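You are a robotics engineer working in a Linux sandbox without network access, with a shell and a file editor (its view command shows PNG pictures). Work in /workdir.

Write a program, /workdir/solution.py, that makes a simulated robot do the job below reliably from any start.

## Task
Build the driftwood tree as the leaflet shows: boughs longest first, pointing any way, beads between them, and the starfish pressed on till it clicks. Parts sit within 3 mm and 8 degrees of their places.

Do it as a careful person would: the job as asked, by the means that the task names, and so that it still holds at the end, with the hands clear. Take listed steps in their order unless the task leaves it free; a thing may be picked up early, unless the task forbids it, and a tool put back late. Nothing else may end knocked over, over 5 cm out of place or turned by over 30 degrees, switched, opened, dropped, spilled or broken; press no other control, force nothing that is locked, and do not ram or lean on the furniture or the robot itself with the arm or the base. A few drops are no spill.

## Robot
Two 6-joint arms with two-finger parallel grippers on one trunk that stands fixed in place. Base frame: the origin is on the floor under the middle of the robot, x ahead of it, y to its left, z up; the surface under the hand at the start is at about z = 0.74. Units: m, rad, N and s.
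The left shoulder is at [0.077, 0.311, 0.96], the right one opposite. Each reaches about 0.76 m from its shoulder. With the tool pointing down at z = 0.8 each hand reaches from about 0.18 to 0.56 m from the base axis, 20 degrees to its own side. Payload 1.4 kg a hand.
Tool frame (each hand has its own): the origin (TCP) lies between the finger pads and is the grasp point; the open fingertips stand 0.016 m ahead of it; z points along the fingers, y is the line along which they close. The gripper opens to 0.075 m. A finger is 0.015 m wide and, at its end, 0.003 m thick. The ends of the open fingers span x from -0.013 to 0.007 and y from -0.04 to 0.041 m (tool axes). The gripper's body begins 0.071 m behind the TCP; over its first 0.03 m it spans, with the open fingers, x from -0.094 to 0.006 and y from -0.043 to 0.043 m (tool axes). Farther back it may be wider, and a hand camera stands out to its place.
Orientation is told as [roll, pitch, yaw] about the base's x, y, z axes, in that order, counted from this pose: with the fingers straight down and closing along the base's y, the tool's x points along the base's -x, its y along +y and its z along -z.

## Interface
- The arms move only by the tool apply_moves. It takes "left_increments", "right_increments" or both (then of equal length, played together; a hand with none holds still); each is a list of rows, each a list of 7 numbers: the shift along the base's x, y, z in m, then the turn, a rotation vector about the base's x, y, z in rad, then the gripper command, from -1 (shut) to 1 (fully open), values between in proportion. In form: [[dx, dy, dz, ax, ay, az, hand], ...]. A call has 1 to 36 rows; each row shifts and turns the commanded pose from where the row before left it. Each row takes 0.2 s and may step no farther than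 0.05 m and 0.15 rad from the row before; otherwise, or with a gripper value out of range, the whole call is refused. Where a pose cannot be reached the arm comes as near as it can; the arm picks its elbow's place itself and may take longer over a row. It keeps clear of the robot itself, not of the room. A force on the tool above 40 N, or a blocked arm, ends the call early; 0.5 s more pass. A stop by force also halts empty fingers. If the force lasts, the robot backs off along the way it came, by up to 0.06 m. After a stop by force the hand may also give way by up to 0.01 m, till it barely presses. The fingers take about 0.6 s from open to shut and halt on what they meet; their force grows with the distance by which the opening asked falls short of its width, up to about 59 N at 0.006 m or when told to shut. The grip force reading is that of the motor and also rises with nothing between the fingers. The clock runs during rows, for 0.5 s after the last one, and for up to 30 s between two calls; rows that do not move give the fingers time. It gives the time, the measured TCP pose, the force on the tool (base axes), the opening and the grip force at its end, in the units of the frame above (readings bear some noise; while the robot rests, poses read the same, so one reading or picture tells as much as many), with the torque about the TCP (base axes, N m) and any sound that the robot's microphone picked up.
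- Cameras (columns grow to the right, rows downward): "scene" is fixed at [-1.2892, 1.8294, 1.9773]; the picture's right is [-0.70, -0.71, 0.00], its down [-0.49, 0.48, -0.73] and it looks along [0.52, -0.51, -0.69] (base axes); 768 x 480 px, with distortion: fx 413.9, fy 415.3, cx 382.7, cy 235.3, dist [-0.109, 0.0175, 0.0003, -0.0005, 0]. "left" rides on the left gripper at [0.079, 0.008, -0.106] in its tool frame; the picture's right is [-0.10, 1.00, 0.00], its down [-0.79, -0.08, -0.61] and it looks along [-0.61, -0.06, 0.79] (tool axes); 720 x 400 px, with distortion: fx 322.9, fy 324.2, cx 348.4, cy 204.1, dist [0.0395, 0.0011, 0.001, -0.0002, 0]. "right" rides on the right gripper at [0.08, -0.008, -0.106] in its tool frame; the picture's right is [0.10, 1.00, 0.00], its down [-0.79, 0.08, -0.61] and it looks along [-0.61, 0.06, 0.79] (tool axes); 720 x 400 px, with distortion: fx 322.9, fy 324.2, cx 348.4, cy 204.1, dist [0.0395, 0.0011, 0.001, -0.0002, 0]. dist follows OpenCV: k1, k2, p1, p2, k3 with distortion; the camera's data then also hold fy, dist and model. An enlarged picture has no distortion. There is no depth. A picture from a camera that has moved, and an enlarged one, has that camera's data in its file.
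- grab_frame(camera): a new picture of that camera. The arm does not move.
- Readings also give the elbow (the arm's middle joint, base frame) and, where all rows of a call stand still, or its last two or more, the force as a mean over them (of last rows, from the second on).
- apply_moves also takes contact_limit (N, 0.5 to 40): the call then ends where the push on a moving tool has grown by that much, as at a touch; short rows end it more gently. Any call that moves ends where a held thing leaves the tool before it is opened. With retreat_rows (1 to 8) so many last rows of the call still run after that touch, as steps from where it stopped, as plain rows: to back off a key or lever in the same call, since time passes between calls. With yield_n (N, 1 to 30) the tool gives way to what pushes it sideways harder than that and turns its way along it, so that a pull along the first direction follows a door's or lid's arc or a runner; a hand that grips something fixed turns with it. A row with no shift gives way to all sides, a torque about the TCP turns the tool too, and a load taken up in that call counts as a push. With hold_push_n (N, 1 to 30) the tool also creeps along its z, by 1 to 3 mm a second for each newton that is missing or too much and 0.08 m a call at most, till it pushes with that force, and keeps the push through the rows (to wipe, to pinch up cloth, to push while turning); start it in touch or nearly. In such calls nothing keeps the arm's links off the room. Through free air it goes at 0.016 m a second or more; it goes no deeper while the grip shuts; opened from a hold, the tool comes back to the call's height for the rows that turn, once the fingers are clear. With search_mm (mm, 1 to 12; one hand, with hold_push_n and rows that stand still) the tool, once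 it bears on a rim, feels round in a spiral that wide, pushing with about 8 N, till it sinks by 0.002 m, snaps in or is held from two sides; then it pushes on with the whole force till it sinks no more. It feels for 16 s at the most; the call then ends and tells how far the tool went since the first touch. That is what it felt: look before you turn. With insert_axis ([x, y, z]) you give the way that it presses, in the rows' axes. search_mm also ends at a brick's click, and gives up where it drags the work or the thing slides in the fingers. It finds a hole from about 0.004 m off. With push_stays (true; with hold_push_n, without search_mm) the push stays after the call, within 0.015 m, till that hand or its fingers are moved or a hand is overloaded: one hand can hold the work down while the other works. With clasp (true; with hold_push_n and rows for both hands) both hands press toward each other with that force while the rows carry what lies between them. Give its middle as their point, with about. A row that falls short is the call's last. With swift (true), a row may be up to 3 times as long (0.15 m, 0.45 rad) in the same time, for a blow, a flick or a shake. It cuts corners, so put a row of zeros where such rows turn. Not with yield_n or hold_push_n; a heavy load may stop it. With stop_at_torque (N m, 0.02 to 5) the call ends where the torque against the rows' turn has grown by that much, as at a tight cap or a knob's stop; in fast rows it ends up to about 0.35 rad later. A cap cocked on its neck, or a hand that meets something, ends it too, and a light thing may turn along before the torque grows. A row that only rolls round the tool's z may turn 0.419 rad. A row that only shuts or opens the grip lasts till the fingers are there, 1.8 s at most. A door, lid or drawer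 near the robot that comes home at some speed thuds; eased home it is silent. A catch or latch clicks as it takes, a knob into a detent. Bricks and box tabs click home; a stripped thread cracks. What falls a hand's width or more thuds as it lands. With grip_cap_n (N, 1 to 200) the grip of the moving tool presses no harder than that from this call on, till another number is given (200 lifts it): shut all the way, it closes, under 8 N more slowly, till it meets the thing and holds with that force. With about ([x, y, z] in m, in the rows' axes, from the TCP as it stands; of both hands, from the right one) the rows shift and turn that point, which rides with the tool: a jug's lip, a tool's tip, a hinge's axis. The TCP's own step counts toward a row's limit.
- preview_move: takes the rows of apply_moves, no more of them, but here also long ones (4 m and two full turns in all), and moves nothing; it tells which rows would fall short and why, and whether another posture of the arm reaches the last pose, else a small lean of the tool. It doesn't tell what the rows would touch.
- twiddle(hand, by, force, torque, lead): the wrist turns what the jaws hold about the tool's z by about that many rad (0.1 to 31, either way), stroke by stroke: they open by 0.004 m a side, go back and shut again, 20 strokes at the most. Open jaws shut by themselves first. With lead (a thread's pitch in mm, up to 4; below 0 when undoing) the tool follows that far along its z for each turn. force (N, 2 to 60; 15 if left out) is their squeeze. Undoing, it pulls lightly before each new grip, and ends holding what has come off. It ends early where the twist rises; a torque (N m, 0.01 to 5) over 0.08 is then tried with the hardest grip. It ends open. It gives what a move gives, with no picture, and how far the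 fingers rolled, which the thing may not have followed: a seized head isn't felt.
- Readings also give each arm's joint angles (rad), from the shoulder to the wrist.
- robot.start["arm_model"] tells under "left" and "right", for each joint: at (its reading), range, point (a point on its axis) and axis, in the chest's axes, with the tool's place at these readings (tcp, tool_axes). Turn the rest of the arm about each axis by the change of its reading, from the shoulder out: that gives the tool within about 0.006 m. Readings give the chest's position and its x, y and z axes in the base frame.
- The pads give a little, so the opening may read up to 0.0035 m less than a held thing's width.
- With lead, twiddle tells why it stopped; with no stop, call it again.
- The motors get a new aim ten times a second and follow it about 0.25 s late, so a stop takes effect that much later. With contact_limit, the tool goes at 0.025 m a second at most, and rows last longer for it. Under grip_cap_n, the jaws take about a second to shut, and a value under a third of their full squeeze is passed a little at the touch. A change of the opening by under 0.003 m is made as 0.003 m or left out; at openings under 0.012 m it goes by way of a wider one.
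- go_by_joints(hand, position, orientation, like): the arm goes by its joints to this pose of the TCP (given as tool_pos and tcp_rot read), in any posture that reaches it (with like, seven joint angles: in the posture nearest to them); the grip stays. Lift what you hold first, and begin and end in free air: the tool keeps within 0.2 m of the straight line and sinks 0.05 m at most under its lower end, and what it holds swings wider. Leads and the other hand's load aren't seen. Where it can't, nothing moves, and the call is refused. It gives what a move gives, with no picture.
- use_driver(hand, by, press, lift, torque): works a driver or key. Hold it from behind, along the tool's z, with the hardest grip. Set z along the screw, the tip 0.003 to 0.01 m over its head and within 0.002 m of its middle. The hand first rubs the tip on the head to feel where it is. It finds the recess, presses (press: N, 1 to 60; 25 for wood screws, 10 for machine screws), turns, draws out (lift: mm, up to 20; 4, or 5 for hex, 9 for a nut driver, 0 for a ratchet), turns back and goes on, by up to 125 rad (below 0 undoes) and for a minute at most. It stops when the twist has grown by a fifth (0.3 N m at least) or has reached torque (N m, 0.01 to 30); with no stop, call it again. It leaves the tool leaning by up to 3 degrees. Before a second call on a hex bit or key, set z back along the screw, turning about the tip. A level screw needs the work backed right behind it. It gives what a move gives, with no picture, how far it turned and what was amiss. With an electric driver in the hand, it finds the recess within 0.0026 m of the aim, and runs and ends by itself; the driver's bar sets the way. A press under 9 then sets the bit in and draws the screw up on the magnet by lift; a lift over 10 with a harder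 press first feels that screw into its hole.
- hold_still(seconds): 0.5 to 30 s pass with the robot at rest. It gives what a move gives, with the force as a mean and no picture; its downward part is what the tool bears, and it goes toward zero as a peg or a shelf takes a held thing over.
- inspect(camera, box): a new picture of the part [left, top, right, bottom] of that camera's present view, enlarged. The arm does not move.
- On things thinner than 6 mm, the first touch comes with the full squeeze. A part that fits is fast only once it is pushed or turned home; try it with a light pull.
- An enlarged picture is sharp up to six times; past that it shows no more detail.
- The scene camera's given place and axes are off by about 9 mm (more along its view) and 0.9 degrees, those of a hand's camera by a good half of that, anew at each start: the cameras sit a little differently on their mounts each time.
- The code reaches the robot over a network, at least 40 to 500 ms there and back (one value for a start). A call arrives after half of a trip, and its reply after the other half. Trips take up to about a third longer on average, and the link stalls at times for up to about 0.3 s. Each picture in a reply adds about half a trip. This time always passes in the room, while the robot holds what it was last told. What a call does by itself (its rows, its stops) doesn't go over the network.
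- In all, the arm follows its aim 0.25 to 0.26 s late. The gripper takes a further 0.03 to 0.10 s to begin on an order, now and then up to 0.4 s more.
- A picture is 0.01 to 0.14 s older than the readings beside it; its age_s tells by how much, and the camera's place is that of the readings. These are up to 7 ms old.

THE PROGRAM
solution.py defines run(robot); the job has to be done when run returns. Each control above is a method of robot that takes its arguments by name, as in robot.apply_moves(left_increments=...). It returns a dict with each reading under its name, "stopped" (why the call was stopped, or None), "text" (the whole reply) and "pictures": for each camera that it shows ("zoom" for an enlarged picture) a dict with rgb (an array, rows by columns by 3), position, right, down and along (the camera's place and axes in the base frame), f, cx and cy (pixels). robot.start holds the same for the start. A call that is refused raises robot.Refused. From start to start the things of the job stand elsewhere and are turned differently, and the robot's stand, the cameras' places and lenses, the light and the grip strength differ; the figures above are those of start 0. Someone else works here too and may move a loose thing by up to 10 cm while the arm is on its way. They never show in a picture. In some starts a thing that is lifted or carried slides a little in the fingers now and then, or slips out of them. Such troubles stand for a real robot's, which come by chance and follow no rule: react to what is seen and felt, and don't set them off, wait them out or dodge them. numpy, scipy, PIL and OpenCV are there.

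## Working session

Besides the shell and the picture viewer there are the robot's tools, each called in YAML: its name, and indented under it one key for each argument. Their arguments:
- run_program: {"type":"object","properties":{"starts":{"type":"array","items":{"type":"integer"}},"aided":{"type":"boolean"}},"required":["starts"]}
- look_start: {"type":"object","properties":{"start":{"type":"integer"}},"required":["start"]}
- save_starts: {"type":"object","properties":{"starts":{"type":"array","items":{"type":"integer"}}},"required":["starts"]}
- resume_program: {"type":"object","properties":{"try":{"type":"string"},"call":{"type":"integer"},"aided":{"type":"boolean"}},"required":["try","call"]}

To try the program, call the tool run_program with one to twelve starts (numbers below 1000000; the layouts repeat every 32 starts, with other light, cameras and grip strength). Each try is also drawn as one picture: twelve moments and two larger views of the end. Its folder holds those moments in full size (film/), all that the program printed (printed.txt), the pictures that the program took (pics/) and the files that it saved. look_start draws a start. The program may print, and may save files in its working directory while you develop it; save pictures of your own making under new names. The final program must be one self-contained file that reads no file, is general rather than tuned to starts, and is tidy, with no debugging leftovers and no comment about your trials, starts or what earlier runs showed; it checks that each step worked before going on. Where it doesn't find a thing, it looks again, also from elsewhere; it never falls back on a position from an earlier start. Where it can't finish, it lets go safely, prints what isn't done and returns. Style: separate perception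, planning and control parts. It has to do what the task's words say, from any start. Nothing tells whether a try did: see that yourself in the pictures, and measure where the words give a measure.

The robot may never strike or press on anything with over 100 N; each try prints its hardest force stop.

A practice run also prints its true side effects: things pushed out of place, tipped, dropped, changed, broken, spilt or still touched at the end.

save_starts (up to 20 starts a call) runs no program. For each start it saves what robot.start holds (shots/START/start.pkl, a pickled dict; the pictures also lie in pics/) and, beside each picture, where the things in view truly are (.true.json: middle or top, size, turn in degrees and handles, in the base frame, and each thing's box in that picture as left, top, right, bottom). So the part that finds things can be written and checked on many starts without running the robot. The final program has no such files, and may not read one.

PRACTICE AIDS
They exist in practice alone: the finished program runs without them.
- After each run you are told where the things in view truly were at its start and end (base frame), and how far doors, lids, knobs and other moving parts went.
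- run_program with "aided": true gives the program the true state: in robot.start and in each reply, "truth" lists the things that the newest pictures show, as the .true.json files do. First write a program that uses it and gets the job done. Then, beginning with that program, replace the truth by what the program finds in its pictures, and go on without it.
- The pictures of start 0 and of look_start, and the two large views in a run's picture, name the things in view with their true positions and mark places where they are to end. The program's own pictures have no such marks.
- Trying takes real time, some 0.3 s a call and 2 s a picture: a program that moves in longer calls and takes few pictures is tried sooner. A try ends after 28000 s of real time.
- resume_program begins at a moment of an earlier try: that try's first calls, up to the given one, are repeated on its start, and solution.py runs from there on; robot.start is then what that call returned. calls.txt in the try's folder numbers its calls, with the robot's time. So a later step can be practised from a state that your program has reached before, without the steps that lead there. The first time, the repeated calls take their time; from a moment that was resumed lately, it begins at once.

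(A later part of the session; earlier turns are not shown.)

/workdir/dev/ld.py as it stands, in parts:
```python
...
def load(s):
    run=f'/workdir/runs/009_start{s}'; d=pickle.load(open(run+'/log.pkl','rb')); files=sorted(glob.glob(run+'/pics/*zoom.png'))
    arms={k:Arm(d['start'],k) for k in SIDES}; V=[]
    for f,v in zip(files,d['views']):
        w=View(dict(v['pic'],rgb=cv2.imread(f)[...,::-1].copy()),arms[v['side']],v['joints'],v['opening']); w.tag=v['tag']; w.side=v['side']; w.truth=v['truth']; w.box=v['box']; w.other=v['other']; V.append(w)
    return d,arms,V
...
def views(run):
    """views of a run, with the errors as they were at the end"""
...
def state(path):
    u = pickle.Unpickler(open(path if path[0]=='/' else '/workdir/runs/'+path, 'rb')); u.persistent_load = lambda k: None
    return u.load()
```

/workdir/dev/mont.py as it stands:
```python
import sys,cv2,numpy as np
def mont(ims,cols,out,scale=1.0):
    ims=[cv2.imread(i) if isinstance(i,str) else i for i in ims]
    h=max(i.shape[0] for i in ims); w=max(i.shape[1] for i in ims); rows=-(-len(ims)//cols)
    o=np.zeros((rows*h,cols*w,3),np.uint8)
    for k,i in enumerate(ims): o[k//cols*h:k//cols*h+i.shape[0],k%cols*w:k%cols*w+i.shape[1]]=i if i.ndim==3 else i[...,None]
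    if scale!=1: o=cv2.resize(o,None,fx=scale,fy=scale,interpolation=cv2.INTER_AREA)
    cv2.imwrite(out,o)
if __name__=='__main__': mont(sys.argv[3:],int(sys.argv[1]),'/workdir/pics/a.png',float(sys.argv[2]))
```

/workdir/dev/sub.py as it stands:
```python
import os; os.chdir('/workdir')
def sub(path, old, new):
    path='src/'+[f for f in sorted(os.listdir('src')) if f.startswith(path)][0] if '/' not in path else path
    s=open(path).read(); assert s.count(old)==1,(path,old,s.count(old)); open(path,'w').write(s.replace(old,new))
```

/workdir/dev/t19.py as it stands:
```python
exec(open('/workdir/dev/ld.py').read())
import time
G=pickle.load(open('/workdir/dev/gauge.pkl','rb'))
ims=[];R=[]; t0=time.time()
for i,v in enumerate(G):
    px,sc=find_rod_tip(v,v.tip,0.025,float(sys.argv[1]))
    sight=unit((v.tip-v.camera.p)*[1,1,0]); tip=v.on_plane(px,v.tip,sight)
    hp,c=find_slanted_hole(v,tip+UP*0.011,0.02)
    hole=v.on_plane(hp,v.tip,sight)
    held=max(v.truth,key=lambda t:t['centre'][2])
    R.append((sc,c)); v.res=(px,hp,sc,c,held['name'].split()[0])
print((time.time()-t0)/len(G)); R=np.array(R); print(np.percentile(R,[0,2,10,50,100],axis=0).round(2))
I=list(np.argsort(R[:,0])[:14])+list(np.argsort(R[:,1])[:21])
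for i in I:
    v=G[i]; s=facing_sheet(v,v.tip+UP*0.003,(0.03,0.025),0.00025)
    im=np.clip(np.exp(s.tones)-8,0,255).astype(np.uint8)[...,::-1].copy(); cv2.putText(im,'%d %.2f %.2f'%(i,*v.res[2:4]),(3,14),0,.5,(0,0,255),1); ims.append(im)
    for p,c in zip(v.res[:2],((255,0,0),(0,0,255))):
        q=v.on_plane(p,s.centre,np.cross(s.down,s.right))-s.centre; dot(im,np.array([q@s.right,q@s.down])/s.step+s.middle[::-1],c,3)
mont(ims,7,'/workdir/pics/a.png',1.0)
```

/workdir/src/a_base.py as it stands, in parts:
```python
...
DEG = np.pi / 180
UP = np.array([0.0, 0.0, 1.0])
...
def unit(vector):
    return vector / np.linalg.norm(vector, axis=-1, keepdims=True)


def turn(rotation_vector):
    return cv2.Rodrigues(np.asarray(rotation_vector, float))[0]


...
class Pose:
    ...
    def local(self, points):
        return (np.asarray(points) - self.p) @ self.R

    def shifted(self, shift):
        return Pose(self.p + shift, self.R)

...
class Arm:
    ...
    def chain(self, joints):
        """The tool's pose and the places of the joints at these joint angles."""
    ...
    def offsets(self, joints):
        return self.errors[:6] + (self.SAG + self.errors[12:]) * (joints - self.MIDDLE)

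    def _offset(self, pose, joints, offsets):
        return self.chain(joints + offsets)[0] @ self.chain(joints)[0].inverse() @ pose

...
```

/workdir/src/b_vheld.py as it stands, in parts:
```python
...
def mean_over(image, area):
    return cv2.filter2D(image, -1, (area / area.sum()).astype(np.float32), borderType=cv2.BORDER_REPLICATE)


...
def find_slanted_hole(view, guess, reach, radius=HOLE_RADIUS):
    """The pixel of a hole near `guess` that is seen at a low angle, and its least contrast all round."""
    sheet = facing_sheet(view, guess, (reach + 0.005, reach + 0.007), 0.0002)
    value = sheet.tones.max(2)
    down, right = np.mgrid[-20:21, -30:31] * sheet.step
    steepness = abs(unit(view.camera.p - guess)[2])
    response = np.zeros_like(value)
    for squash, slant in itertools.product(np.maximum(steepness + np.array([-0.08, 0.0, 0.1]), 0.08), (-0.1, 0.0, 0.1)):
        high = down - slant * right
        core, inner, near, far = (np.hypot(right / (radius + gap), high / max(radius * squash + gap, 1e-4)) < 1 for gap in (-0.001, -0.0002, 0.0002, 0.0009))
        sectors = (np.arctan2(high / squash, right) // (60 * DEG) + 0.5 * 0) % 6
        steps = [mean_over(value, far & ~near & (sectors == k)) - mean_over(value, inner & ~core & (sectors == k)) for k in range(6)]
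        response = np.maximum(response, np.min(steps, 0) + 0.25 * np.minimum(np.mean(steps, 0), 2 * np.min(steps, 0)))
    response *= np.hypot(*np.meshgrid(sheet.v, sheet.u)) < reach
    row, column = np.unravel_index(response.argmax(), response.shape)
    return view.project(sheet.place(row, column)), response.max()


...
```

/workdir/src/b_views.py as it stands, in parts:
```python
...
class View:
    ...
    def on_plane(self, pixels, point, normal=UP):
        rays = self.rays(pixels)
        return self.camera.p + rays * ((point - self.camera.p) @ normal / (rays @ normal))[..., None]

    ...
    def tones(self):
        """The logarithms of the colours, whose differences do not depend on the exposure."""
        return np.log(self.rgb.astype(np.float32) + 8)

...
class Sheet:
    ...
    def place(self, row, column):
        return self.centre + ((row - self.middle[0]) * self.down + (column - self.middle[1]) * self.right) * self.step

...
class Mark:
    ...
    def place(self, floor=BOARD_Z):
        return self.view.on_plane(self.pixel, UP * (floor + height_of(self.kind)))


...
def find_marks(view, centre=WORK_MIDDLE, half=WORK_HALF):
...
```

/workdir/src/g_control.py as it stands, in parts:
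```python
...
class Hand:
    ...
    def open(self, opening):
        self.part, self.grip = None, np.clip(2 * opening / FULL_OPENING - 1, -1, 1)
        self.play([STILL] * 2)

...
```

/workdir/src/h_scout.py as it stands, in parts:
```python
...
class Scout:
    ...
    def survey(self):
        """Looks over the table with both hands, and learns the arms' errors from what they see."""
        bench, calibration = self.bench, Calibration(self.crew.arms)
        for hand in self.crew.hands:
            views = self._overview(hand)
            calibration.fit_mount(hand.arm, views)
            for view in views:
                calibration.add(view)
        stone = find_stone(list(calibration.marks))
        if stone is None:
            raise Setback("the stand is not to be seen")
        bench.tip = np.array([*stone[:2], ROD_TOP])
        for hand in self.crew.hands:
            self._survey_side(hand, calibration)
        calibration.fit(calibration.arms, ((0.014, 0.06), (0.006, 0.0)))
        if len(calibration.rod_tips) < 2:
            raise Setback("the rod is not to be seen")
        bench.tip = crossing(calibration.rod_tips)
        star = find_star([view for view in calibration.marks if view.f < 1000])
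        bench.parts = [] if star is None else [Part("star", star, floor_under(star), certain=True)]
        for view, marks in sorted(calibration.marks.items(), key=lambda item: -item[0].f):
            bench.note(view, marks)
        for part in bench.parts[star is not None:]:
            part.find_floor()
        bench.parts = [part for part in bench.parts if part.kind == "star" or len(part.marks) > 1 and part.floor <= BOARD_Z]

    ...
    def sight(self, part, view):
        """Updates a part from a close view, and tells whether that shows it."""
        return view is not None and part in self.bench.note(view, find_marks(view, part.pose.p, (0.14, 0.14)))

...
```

View /workdir/pics/a.png

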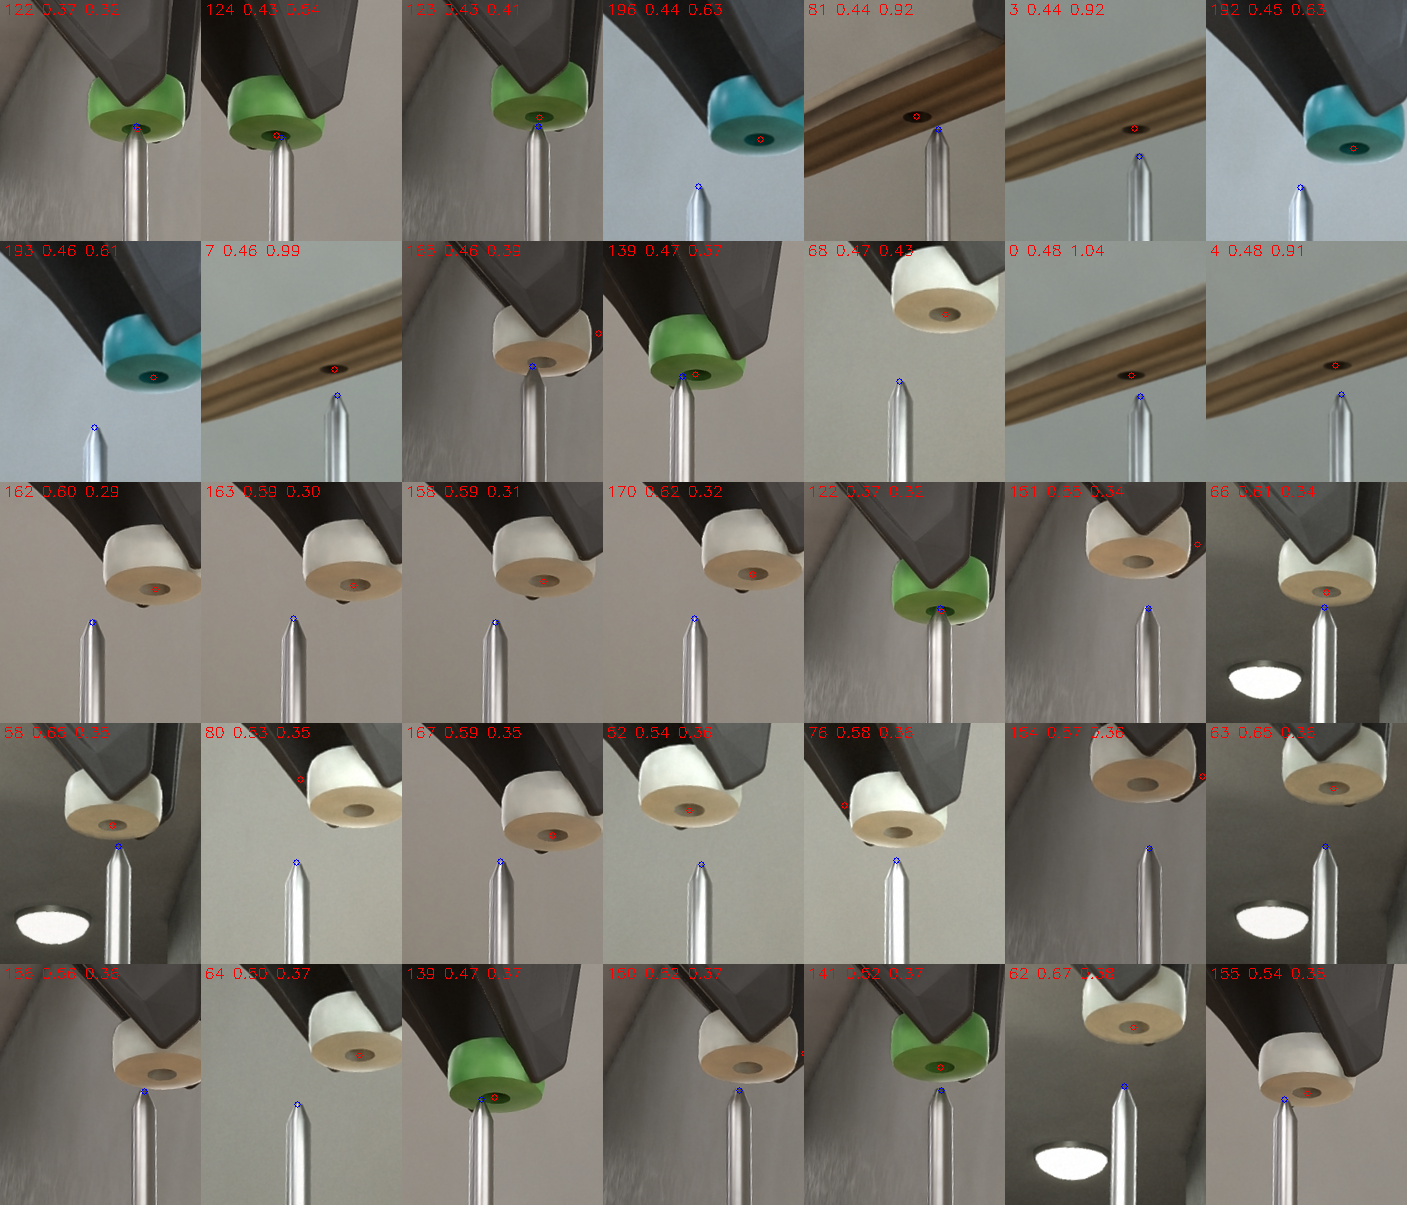

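```bash
cd /workdir; python3 - <<'E'
exec(open('/workdir/dev/sub.py').read())
sub('b_vh','''        sectors = (np.arctan2(high / squash, right) // (60 * DEG) + 0.5 * 0) % 6
        steps = [mean_over(value, far & ~near & (sectors == k)) - mean_over(value, inner & ~core & (sectors == k)) for k in range(6)]
        response = np.maximum(response, np.min(steps, 0) + 0.25 * np.minimum(np.mean(steps, 0), 2 * np.min(steps, 0)))
''','''        sectors = np.arctan2(high / squash, right) // (60 * DEG) % 6
        rim, pit = (np.array([mean_over(value, area & (sectors == k)) for k in range(6)]) for area in (far & ~near, inner & ~core))
        response = np.maximum(response, (rim - pit).min(0) - 0.3 * np.ptp(rim, axis=0))
''')
E
python3 dev/t19.py 0.008
```

```text
0.40155335519371965
[[0.37 0.  ]
 [0.44 0.2 ]
 [0.49 0.25]
 [0.57 0.44]
 [0.68 0.75]]
```

View /workdir/pics/a.png

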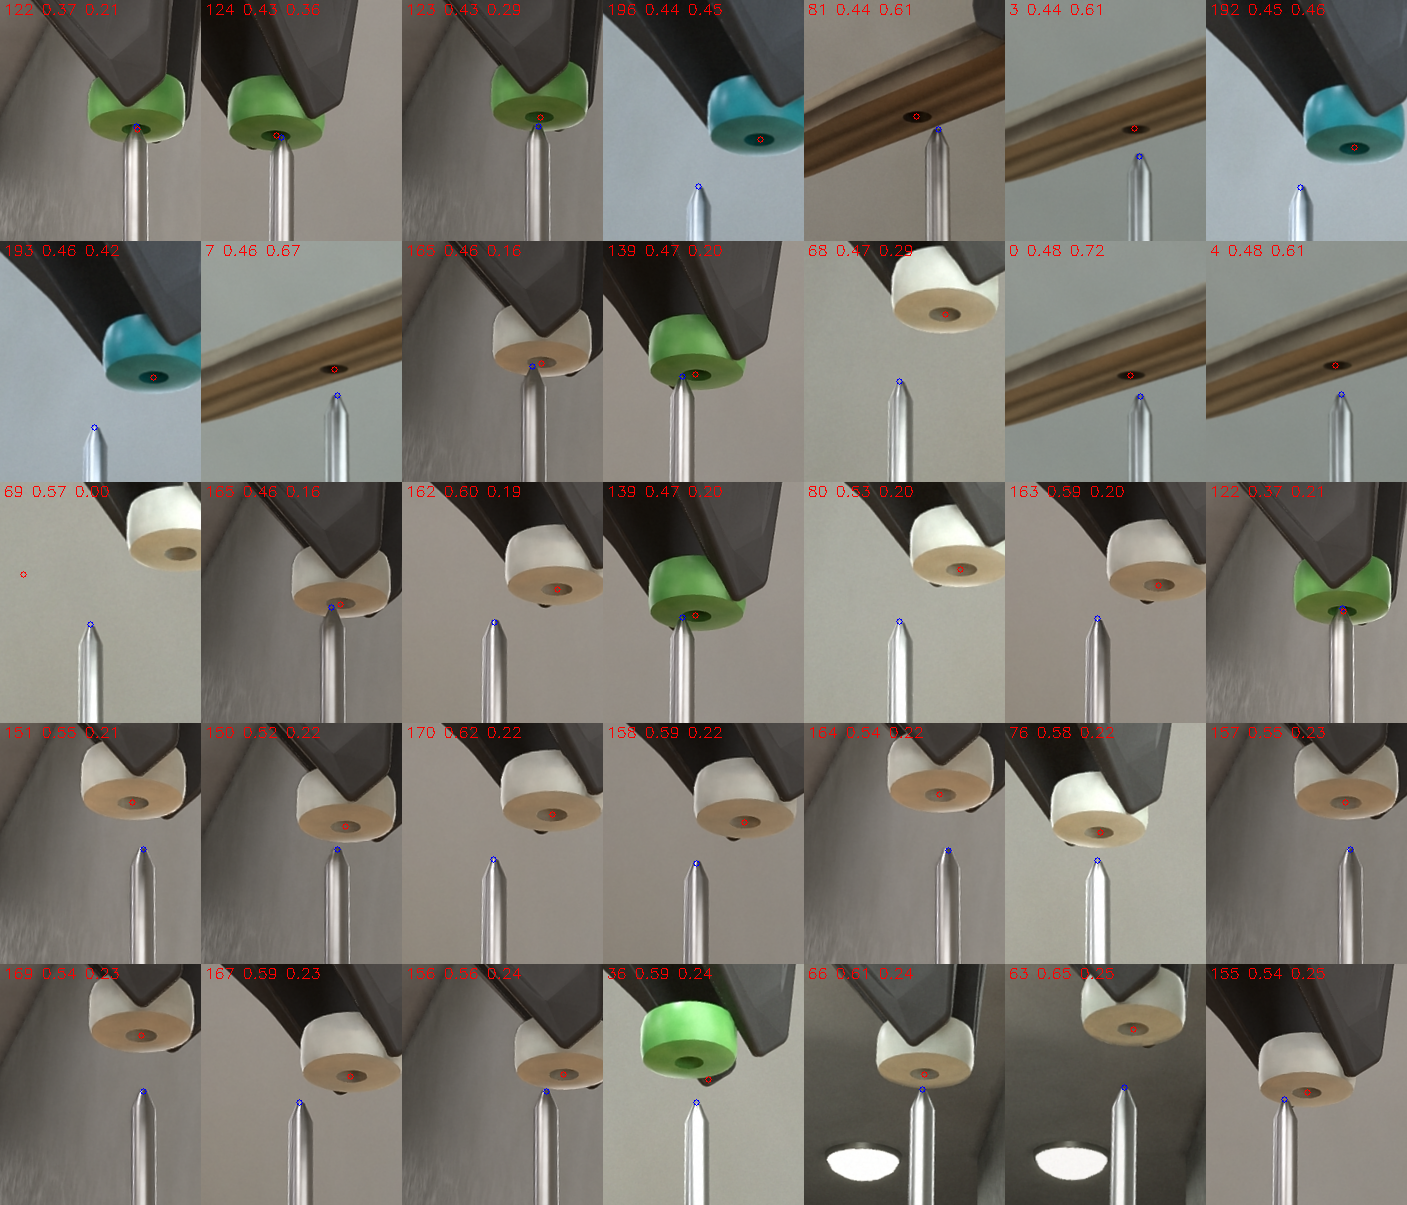

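```bash
cd /workdir; python3 - <<'E'
exec(open('/workdir/dev/sub.py').read())
sub('b_vh','''        rim, pit = (np.array([mean_over(value, area & (sectors == k)) for k in range(6)]) for area in (far & ~near, inner & ~core))
        response = np.maximum(response, (rim - pit).min(0) - 0.3 * np.ptp(rim, axis=0))
''','''        rim = np.array([mean_over(tones, far & ~near & (sectors == k)) for k in range(6)])
        pit = np.array([mean_over(tones[..., 0], inner & ~core & (sectors == k)) for k in range(6)])
        response = np.maximum(response, (rim[..., 0] - pit).min(0) - np.ptp(rim, axis=0) @ [0.3, 0.5])
''')
sub('b_vh','''    value = sheet.tones.max(2)
''','''    tones = np.dstack([sheet.tones.max(2), np.ptp(sheet.tones, axis=2)])  # brightness and colourfulness
''')
sub('b_vh','response = np.zeros_like(value)','response = np.zeros(sheet.seen.shape)')
E
cat >> dev/t19.py <<'E'
# consistency with the truth
out={}
for i,v in enumerate(G):
    held=max(v.truth,key=lambda t:t['centre'][2]); sight=unit((v.tip-v.camera.p)*[1,1,0]); right=np.cross(sight,UP)
    tip=v.on_plane(v.res[0],v.tip,sight); hole=v.on_plane(v.res[1],v.tip,sight)
    rod={'022_start0':(.5078,.1447),'022_start2':None,'022_start9':None}[v.run]
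    out.setdefault(v.run,[]).append((i,*held['centre'],held['size'][2],*right[:2],(hole-tip)@right,(hole-tip)[2],np.tan(np.arcsin(unit(v.tip-v.camera.p)[2])),*sight[:2]))
for run,o in out.items():
    o=np.array(o); A=o[:,5:7]; y=(o[:,1:3]*A).sum(1)-o[:,7]
    rod=optimize.least_squares(lambda r:(A@r-y)*1e3,o[0,1:3],loss='soft_l1').x; e=(A@rod-y)*1e3
    gap=o[:,3]-o[:,4]/2-.985-((o[:,1:3]-rod)*o[:,10:12]).sum(1)*o[:,9]; g=(o[:,8]-gap)*1e3
    print(run,rod,'lat',np.percentile(e,[0,10,50,90,100]).round(1),'gap',np.percentile(g,[0,10,50,90,100]).round(1),o[abs(e)>1.5,0])
E
python3 dev/t19.py 0.008
```

```text
0.5605532460096406
[[0.37 0.  ]
 [0.44 0.17]
 [0.49 0.2 ]
 [0.57 0.39]
 [0.68 0.72]]
022_start0 [0.5078 0.1451] lat [-36.6  -0.6   0.    0.6   2.1] gap [-4.1 -0.6  0.2  1.3  4.5] [68. 69.]
022_start2 [ 0.5079 -0.0049] lat [-3.6 -0.7 -0.2  0.5  1.4] gap [-0.8 -0.1  0.6  1.5 17.5] [122.]
022_start9 [0.4572 0.1947] lat [-0.8 -0.6  0.   0.6  1.2] gap [-0.6 -0.2  0.4  1.2  1.3] []
```

```bash
cd /workdir
cat > dev/t20.py <<'E'
exec(open('/workdir/dev/ld.py').read())
OUT={}
for run in ('022_start0','022_start2','022_start9'):
    V=views(run); rows=[]
    for v in V:
        if v.who[0]=='_gauge' or 'stack_top' in v.who or '_rod_tips' in v.who: continue
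        T=[t for t in (v.truth or []) if ('bough' in t['name'] or 'bead' in t['name']) and t['centre'][2]<.757 and t['tilt']<3]
        if not T: continue
        P=np.array([np.array(t['centre'])+[0,0,t['size'][2]/2] for t in T]); ms=[]
        for m in find_marks(v):
            d=np.linalg.norm(P-m.place(),axis=1); k=d.argmin()
            if d[k]<0.028 and m.kind in T[k]['name']: ms.append((m.pixel,P[k],m.kind))
        rows.append(dict(n=v.n,call=v.call,who=v.who,side=v.side,joints=v.joints,reading=v.reading,f=v.f,centre=v.centre,marks=ms))
    b=state(run+'/'+sorted((os.path.basename(f) for f in glob.glob('/workdir/runs/'+run+'/state_*.pkl')),key=len)[0])
    OUT[run]=(b.crew.arms,rows); print(run,len(rows),sum(len(r['marks']) for r in rows)); del V
pickle.dump(OUT,open('/workdir/dev/marks22.pkl','wb'))
E
time python3 dev/t20.py
```

```text
022_start0 538 350
022_start2 236 268
022_start9 202 155
real	1m45.198s
user	1m40.539s
sys	0m8.766s
```

```bash
cd /workdir; cat > dev/t21.py <<'E'
exec(open('/workdir/dev/ld.py').read())
OUT=pickle.load(open('/workdir/dev/marks22.pkl','rb'))
def cam(arm,r,extra=None):
    j=r['joints']; off=arm.offsets(j)+(0 if extra is None else extra(arm,j))
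    return arm._offset(r['reading'],j,off)@arm.mount
def res(arm,rows,extra=None,T=None):
    o=[]
    for r in rows:
        c=cam(arm,r,extra); px=np.array([m[0] for m in r['marks']]); P=np.array([m[1] for m in r['marks']])
        if T is not None: P=T@P
        l=c.local(P); o.append((l[:,:2]-(px-r['centre'])/r['f']*l[:,2:])*1e3)
    return o
def torques(arm,j):
    pose,pl=arm.chain(j); axes=[]; R=np.eye(3)
    for ax,an in zip(arm.axes,j-arm.at): axes.append(R@ax); R=R@turn(ax*an)
    masses=[((pl[1]+pl[2])/2,2,1.0),((pl[2]+pl[3])/2,3,0.6),(pl[3],4,0.4),(pose@np.array([-0.02,0,-0.11]),6,0.9)]
    return np.array([sum(m*9.81*np.cross(p-pl[i],-UP)@axes[i] for p,k,m in masses if k>i) for i in range(6)])
for run,(arms,rows) in OUT.items():
  for arm in arms:
    R=[r for r in rows if r['side']==arm.side and r['marks']]; S=[r for r in R if '_survey_side' in r['who'] or '_overview' in r['who']]; O=[r for r in R if not any(r is s for s in S)]
    e0=arm.errors.copy()
    def rep(tag,extra=None,T=None):
        a=[np.linalg.norm(np.median(x,0)) for x in res(arm,S,extra,T)]; b=[np.linalg.norm(np.median(x,0)) for x in res(arm,O,extra,T)]
        print('  ',tag,'survey',np.percentile(a,[50,100]).round(1),'other',len(b),np.percentile(b,[50,90,100]).round(1))
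    print(run,arm.side)
    f=optimize.least_squares(lambda x:np.concatenate(res(arm,S,None,Pose(x[:3],turn([0,0,x[3]])))).ravel(),np.zeros(4),loss='soft_l1',x_scale=.01); T=Pose(f.x[:3],turn([0,0,f.x[3]])); rep('as surveyed '+str((f.x*1e3).round()),None,T)
    for tag,D in (('fit survey',S),('fit all',R)):
        def fn(x): arm.errors=x; return np.r_[np.concatenate(res(arm,D)).ravel(),.5*x/arm.ERROR_SPREAD,(x[6:12]-e0[6:12])/arm.ERROR_SPREAD[6:12]*2]
        f=optimize.least_squares(fn,e0,loss='soft_l1',x_scale=arm.ERROR_SPREAD,max_nfev=20); fn(f.x); rep(tag)
    print('      ',(arm.errors[:6]/DEG).round(1),(arm.errors[12:]+arm.SAG).round(3))
    for tag,D in (('grav survey',S),('grav all',R)):
        tq={tuple(r['joints']):torques(arm,r['joints']) for r in R}
        def fn(x): arm.errors=x[:18]; return np.r_[np.concatenate(res(arm,D,lambda a,j:x[18:]*tq[tuple(j)])).ravel(),.5*x[:18]/arm.ERROR_SPREAD,(x[6:12]-e0[6:12])/arm.ERROR_SPREAD[6:12]*2,.5*x[18:]/np.array([.004,.004,.004,.02,.02,.02])]
        f=optimize.least_squares(fn,np.r_[e0,np.zeros(6)],loss='soft_l1',x_scale=.01,max_nfev=20); fn(f.x); rep(tag,lambda a,j:f.x[18:]*tq[tuple(j)])
    print('      ',(arm.errors[:6]/DEG).round(1),(arm.errors[12:]+arm.SAG).round(3),f.x[18:].round(4))
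    arm.errors=e0
E
time python3 dev/t21.py
```

```text
022_start0 left
   as surveyed [-3. -1.  1. 20.] survey [0.9 1.9] other 124 [2.2 6.1 8.2]
   fit survey survey [0.6 1.9] other 124 [2.2 6.7 9.9]
   fit all survey [1.  2.7] other 124 [1.4 3.5 6.7]
       [ 0.3  3.3 -2.4  2.2  0.6  2.3] [-0.028 -0.01   0.006  0.008  0.    -0.012]
   grav survey survey [0.5 2.3] other 124 [2.6 6.7 9.9]
   grav all survey [0.9 2.6] other 124 [1.6 3.3 7. ]
       [ 0.2  4.5 -4.9  2.3  0.5  2.3] [-0.027  0.024  0.009  0.003  0.006 -0.015] [ 0.     -0.0055  0.0113 -0.0042  0.0288  0.0109]
022_start0 right
   as surveyed [-5. -3.  0. 23.] survey [0.3 0.7] other 46 [1.5 2.2 2.5]
   fit survey survey [0.3 0.8] other 46 [1.3 2.4 2.9]
   fit all survey [0.4 1.1] other 46 [0.8 2.3 2.7]
       [ 0.4 -1.1  1.4 -1.6  0.7 -0.5] [-0.002  0.006 -0.007 -0.007 -0.024  0.009]
   grav survey survey [0.3 0.7] other 46 [1.3 2.3 2.6]
   grav all survey [0.4 0.7] other 46 [0.7 2.2 2.6]
       [ 0.4 -1.8  1.8 -1.8  0.6 -0.5] [-0.001  0.014 -0.004 -0.002 -0.024  0.006] [ 0.     -0.0001  0.0001  0.0096  0.0236  0.0059]
022_start2 left
   as surveyed [ 5.  1.  1. -8.] survey [0.9 1.4] other 32 [1.6 2.9 4.4]
   fit survey survey [0.4 1.2] other 32 [1.4 2.3 2.9]
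   fit all survey [0.7 1.2] other 32 [0.8 1.7 3.4]
       [ 0.3 -1.9  2.  -2.   0.7  1.8] [ 0.01   0.016 -0.003 -0.003 -0.011  0.009]
   grav survey survey [0.4 1. ] other 32 [1.5 2.4 3. ]
   grav all survey [0.6 1. ] other 32 [0.7 1.8 3.1]
       [ 0.3 -1.5  2.  -2.3  0.6  1.8] [ 0.009  0.038 -0.002 -0.002 -0.011  0.008] [-0.     -0.003   0.0025  0.006   0.0242  0.0004]
022_start2 right
   as surveyed [  4.  -0.   1. -14.] survey [0.6 1.2] other 66 [1.1 2.1 2.9]
   fit survey survey [0.3 0.9] other 66 [1.3 3.2 3.8]
   fit all survey [0.8 1.2] other 66 [0.6 1.4 2.1]
       [-0.  -0.1 -0.1 -0.2 -0.3 -0.8] [-0.008  0.002 -0.003 -0.006 -0.009  0.006]
   grav survey survey [0.3 0.8] other 66 [1.2 3.  3.8]
   grav all survey [0.8 1.1] other 66 [0.6 1.3 2.1]
       [-0.1 -0.6 -0.2 -0.3 -0.3 -0.8] [-0.008  0.004  0.    -0.003 -0.007  0.003] [0.     0.0007 0.0013 0.0053 0.0157 0.0005]
022_start9 left
   as surveyed [ 1. -4.  0. 24.] survey [0.6 1.4] other 17 [0.9 1.7 2.8]
   fit survey survey [0.4 1.3] other 17 [1.1 4.1 4.4]
   fit all survey [0.6 1.7] other 17 [0.9 2.2 2.2]
       [ 0.1  1.4 -0.8  0.6 -0.2  1. ] [-0.011 -0.004 -0.     0.     0.001 -0.003]
   grav survey survey [0.4 1.4] other 17 [1.3 4.8 5.8]
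   grav all survey [0.5 2. ] other 17 [0.6 1.8 2.3]
       [ 0.1  2.5 -2.6  0.6 -0.1  1. ] [-0.012  0.016  0.003 -0.002  0.004 -0.003] [ 0.     -0.0034  0.0077 -0.0071 -0.0042  0.004 ]
022_start9 rightTraceback (most recent call last):
  File "/workdir/dev/t21.py", line 26, in <module>
    f=optimize.least_squares(lambda x:np.concatenate(res(arm,S,None,Pose(x[:3],turn([0,0,x[3]])))).ravel(),np.zeros(4),loss='soft_l1',x_scale=.01); T=Pose(f.x[:3],turn([0,0,f.x[3]])); rep('as surveyed '+str((f.x*1e3).round()),None,T)
                                                                                                                                                                                        ~~~^^^^^^^^^^^^^^^^^^^^^^^^^^^^^^^^^^^^^^^^^^^^^^
  File "/workdir/dev/t21.py", line 24, in rep
    print('  ',tag,'survey',np.percentile(a,[50,100]).round(1),'other',len(b),np.percentile(b,[50,90,100]).round(1))
                                                                              ~~~~~~~~~~~~~^^^^^^^^^^^^^^^
    return _quantile_unchecked(
        a, q, axis, out, overwrite_input, method, keepdims, weights)
    return _ureduce(a,
                    func=_quantile_ureduce_func,
    ...<5 lines>...
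                    overwrite_input=overwrite_input,
                    method=method)
    r = func(a, **kwargs)
    result = _quantile(arr,
                       quantiles=q,
    ...<2 lines>...
                       out=out,
                       weights=wgt)
    slices_having_nans = np.isnan(arr[-1, ...])
                                  ~~~^^^^^^^^^
IndexError: index -1 is out of bounds for axis 0 with size 0

real	0m37.560s
user	0m39.662s
sys	0m0.053s
```

```bash
cd /workdir; cat > dev/t22.py <<'E'
exec(open('/workdir/dev/t21.py').read().split('for run,(arms')[0])
for run,side in (('022_start0',0),('022_start2',1),('022_start2',0)):
    arms,rows=OUT[run]; arm=arms[side]; R=[r for r in rows if r['side']==arm.side and r['marks']]; e0=arm.errors.copy()
    def rep(tag,extra=None,T=None):
        b=[np.linalg.norm(np.median(x,0)) for x in res(arm,R,extra,T)]; print('  ',tag,np.percentile(b,[50,75,90,100]).round(1)); return b
    pri=lambda x:np.r_[.5*x[:18]/arm.ERROR_SPREAD,(x[6:12]-e0[6:12])/arm.ERROR_SPREAD[6:12]*2]
    for tag,n,ex,sp in (('quad',6,lambda x:lambda a,j:x[18:]*(j-a.MIDDLE)**2,.02),('sin2',12,lambda x:lambda a,j:x[18:24]*np.sin(2*j)+x[24:]*np.cos(2*j),.01),('base',6,None,.005)):
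        def fn(x):
            arm.errors=x[:18]; return np.r_[np.concatenate(res(arm,R,ex and ex(x),None if ex else Pose(x[18:21],turn(x[21:])))).ravel(),pri(x),.5*x[18:]/sp]
        f=optimize.least_squares(fn,np.r_[e0,np.zeros(n)],loss='soft_l1',x_scale=.01,max_nfev=20); fn(f.x); b=rep(tag,ex and ex(f.x),None if ex else Pose(f.x[18:21],turn(f.x[21:]))); print('        ',f.x[18:].round(3))
    if run=='022_start0':
        rs=res(arm,R,None,Pose(f.x[18:21],turn(f.x[21:])))
        for k in np.argsort(b)[::-1][:16]: print(R[k]['call'],R[k]['who'][:3],(R[k]['joints']/DEG).round(),len(rs[k]),np.median(rs[k],0).round(1))
E
time python3 dev/t22.py
```

```text
   quad [1.6 2.1 3.2 7. ]
         [ 0.01   0.013 -0.001 -0.004  0.012 -0.015]
   sin2 [1.5 2.1 3.1 7.1]
         [ 0.003 -0.011  0.004  0.003 -0.006  0.023 -0.007 -0.001 -0.002  0.     0.008  0.005]
   base [0.8 1.2 1.7 2.5]
         [-0.026 -0.001  0.006  0.     0.015  0.003]
364 ['look_at', 'search', 'let_go'] [21. 21. 85. 60. 90. -1.] 1 [-2.2  1.3]
425 ['look_at', 'search', 'let_go'] [ 35.  19. 107.  32. 112.  45.] 3 [-2.5  0.2]
336 ['take', 'add_part', 'dev_run'] [46. 40. 94.  7. 90. -2.] 1 [-2.  -0.5]
446 ['look_at', 'search', 'let_go'] [ 30.  23.  87.  50. 113.  49.] 2 [-2.   0.2]
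1435 ['look_at', 'search', 'choose'] [ 34.  23.  97.  41. 106.  42.] 1 [-2.  -0.4]
1557 ['look_at', 'search', 'choose'] [ 13.  15. 103.  47.  88. -11.] 1 [-1.9  0.6]
595 ['look_at', 'look_down_on', 'take'] [-11.  63.  38.  66.  88. -14.] 2 [-1.4 -1.4]
32 ['look_at', '_survey_side', 'survey'] [  3.  10. 113.  41.  80. -31.] 4 [ 1.8 -0.7]
26 ['look_at', '_survey_side', 'survey'] [-4. 41. 73. 48. 89. -4.] 3 [1.9 0.1]
172 ['take', 'add_part', 'dev_run'] [49. 51. 74. 16. 89. -2.] 1 [-1.8 -0.5]
196 ['look_at', 'look_down_on', 'take'] [50. 60. 46. 50. 91. -1.] 3 [-1.8  0.2]
1252 ['look_at', 'search', 'choose'] [ 32.  57.  46.  55. 103.  29.] 1 [-1.6 -0.5]
366 ['look_at', 'look_down_on', 'examine'] [ 2. 50. 63. 55. 90. -2.] 1 [-1.7  0.3]
22 ['look_at', '_survey_side', 'survey'] [-5. 40. 62. 80. 90. -4.] 9 [1.  1.3]
198 ['take', 'add_part', 'dev_run'] [49. 48. 78. 15. 89. -3.] 1 [-1.7 -0.1]
901 ['look_at', 'search', 'let_go'] [ 32.  57.  46.  55. 102.  29.] 1 [-1.6 -0.3]
   quad [0.5 0.8 1.1 2.1]
         [ 0.006  0.005 -0.001 -0.004 -0.005 -0.001]
   sin2 [0.3 0.6 1.2 2.3]
         [-0.023 -0.002 -0.001  0.002  0.004 -0.001  0.007 -0.    -0.002 -0.003 -0.     0.001]
   base [0.6 0.9 1.2 2.2]
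         [-0.003  0.001  0.     0.004  0.002 -0.   ]
   quad [0.7 1.  1.7 2.7]
         [-0.003  0.012 -0.004 -0.    -0.025  0.005]
   sin2 [0.6 1.1 1.7 2.7]
         [-0.001  0.002 -0.004  0.    -0.    -0.007  0.002 -0.01  -0.001 -0.002 -0.014  0.002]
   base [0.7 1.1 1.5 2.2]
         [ 0.     0.001  0.003 -0.     0.007  0.001]
real	0m45.612s
user	0m49.248s
sys	0m0.080s
```

```bash
cd /workdir; cat > dev/t22.py <<'E'
exec(open('/workdir/dev/t21.py').read().split('for run,(arms')[0])
def resx(arm,R,x):
    o=[]; sh=arm.shoulder; B=Pose(sh+x[18:21]-turn([*x[21:23],0])@sh,turn([*x[21:23],0]))
    for r in R:
        c=cam(arm,r); pl=r.setdefault('pl',arm.chain(r['joints'])[1])
        c=B@c.shifted(unit(pl[2]-pl[1])*x[23]+unit(pl[3]-pl[2])*x[24]+unit(pl[4]-pl[3])*x[25]+r['reading'].R[:,2]*x[26])
        px=np.array([m[0] for m in r['marks']]); l=c.local(np.array([m[1] for m in r['marks']])); o.append((l[:,:2]-(px-r['centre'])/r['f']*l[:,2:])*1e3)
    return o
for run,side in (('022_start0',0),('022_start0',1),('022_start2',0),('022_start2',1),('022_start9',0)):
    arms,rows=OUT[run]; arm=arms[side]; R=[r for r in rows if r['side']==arm.side and r['marks']]; e0=arm.errors.copy(); print(run,side)
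    if len(R)>70: R=R[:12]+R[12::2]
    pri=lambda x:np.r_[.5*x[:18]/arm.ERROR_SPREAD,(x[6:12]-e0[6:12])/arm.ERROR_SPREAD[6:12]*2]
    for tag,idx in (('none',[]),('shift',[0,1,2]),('tilt',[3,4]),('links',[5,6,7,8]),('all',range(9))):
        idx=np.array(list(idx),int)
        def full(x): y=np.r_[x[:18],np.zeros(9)]; y[18+idx]=x[18:]; return y
        def fn(x):
            arm.errors=x[:18]; return np.r_[np.concatenate(resx(arm,R,full(x))).ravel(),pri(x),.5*x[18:]/.006]
        f=optimize.least_squares(fn,np.r_[e0,np.zeros(len(idx))],loss='soft_l1',x_scale=.01,max_nfev=12,ftol=1e-3); fn(f.x)
        b=[np.linalg.norm(np.median(x,0)) for x in resx(arm,R,full(f.x))]; print('  ',tag,'%.0f'%f.cost,np.percentile(b,[50,90,100]).round(1),(f.x[18:]*1e3).round(1),'' if tag!='all' else ((f.x[:6]/DEG).round(1),(f.x[12:18]+arm.SAG).round(3)))
E
time python3 dev/t22.py; grep -o '"chest[^]]*]' -r shots/0/ 2>/dev/null | head -2; python3 - <<'E'
import pickle
for s in (0,1,2,9):
    st=pickle.load(open(f'/workdir/shots/{s}/start.pkl','rb')); print(st['chest position'],st['chest axes'],st['arm_model']['left']['point'][:2])
E
```

```text
022_start0 0
   none 203 [1.4 3.5 6.7] [] 
   shift 102 [1.  1.8 2.6] [15.4  1.3 -1.5] 
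   tilt 121 [1.  2.2 3.5] [  2.6 -35.6] 
   links 190 [1.3 4.  6.4] [ 5.4  1.9 -1.1 -1.3] 
   all 83 [0.9 1.7 2.1] [ 14.9  -0.2  -4.1   1.  -13.7  -0.6  -2.3  -4.7   0.9] (array([0. , 0.7, 0. , 2.7, 0.4, 2.3]), array([ 0.003,  0.001, -0.002, -0.005, -0.024,  0.   ]))
022_start0 1
   none 42 [0.6 2.2 2.7] [] 
   shift 38 [0.7 2.1 2.6] [-0.9  2.2 -3.4] 
   tilt 42 [0.6 2.2 2.6] [0.6 0.9] 
   links 40 [0.7 2.1 2.5] [ 0.9 -2.9 -1.6  2. ] 
   all 35 [0.6 2.  2.4] [-4.5  0.8 -4.8  2.1 -7.6  1.6 -2.4  2.  -2.1] (array([ 0.2, -0.5,  0.5, -1.2,  0.8, -0.6]), array([-0.003,  0.006, -0.005, -0.014, -0.028,  0.004]))
022_start2 0
   none 52 [0.7 1.6 3.4] [] 
   shift 47 [0.8 1.5 2.6] [-4.6 -0.6 -1.8] 
   tilt 51 [0.7 1.6 3.4] [-2.3  0.5] 
   links 48 [0.7 1.5 3.5] [-0.7 -4.3 -4.   1. ] 
   all 43 [0.7 1.5 2.3] [-6.3 -1.  -3.  -0.2 -7.7  0.6 -3.  -0.1 -2.3] (array([ 0.2, -0.3,  0.2, -1.7,  0.8,  1.8]), array([ 0.001,  0.009,  0.001, -0.008, -0.025,  0.003]))
022_start2 1
   none 53 [0.8 1.2 2.2] [] 
   shift 51 [0.6 1.2 2.2] [ 3.4  2.3 -0.1] 
   tilt 52 [0.8 1.2 2.2] [-0.4 -4. ] 
   links 48 [0.6 1.1 2.2] [ 4.7  2.6 -4.8  5. ] 
   all 44 [0.6 1.  2.2] [ 1.1  2.9 -0.5 -3.8 -2.8  3.6  0.8 -4.6  4.4] (array([-0.3, -0.6,  1.1, -0.6, -0.3, -0.8]), array([-0.003,  0.001, -0.01 , -0.01 , -0.032,  0.001]))
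022_start9 0
   none 51 [0.7 1.8 2.3] [] 
   shift 27 [0.5 1.2 1.6] [6.7 2.1 1.5] 
   tilt 31 [0.5 1.4 1.6] [  3.  -15.1] 
   links 46 [0.7 1.8 2.5] [ 3.   1.3  0.6 -2. ] 
   all 23 [0.4 1.3 1.6] [  4.4   2.8   1.3  -1.8 -10.3   2.6   1.2  -3.5   2.9] (array([ 0.1,  0.6,  1. ,  0.2, -0.3,  0.9]), array([-0.   , -0.004, -0.009, -0.007, -0.018,  0.004]))
[-0.0, -0.0, 0.96] [[1.0, 0.0, 0.0], [0.0, 1.0, 0.0], [0.0, 0.0, 1.0]] [[0.06, 0.3, -0.0409], [0.0765, 0.3112, 0.0]]
[-0.0, 0.0001, 0.96] [[1.0, 0.0, 0.0], [0.0, 1.0, 0.0], [0.0, 0.0, 1.0]] [[0.06, 0.3, -0.0409], [0.0781, 0.3085, 0.0]]
[-0.0, 0.0, 0.96] [[1.0, 0.0, 0.0], [0.0, 1.0, 0.0], [0.0, 0.0, 1.0]] [[0.06, 0.3, -0.0409], [0.0787, 0.307, 0.0]]
[0.0001, 0.0001, 0.96] [[1.0, 0.0, 0.0], [0.0, 1.0, 0.0], [0.0, 0.0, 1.0]] [[0.06, 0.3, -0.0409], [0.0777, 0.2907, 0.0]]
real	1m14.050s
user	1m14.905s
sys	0m0.075s
```

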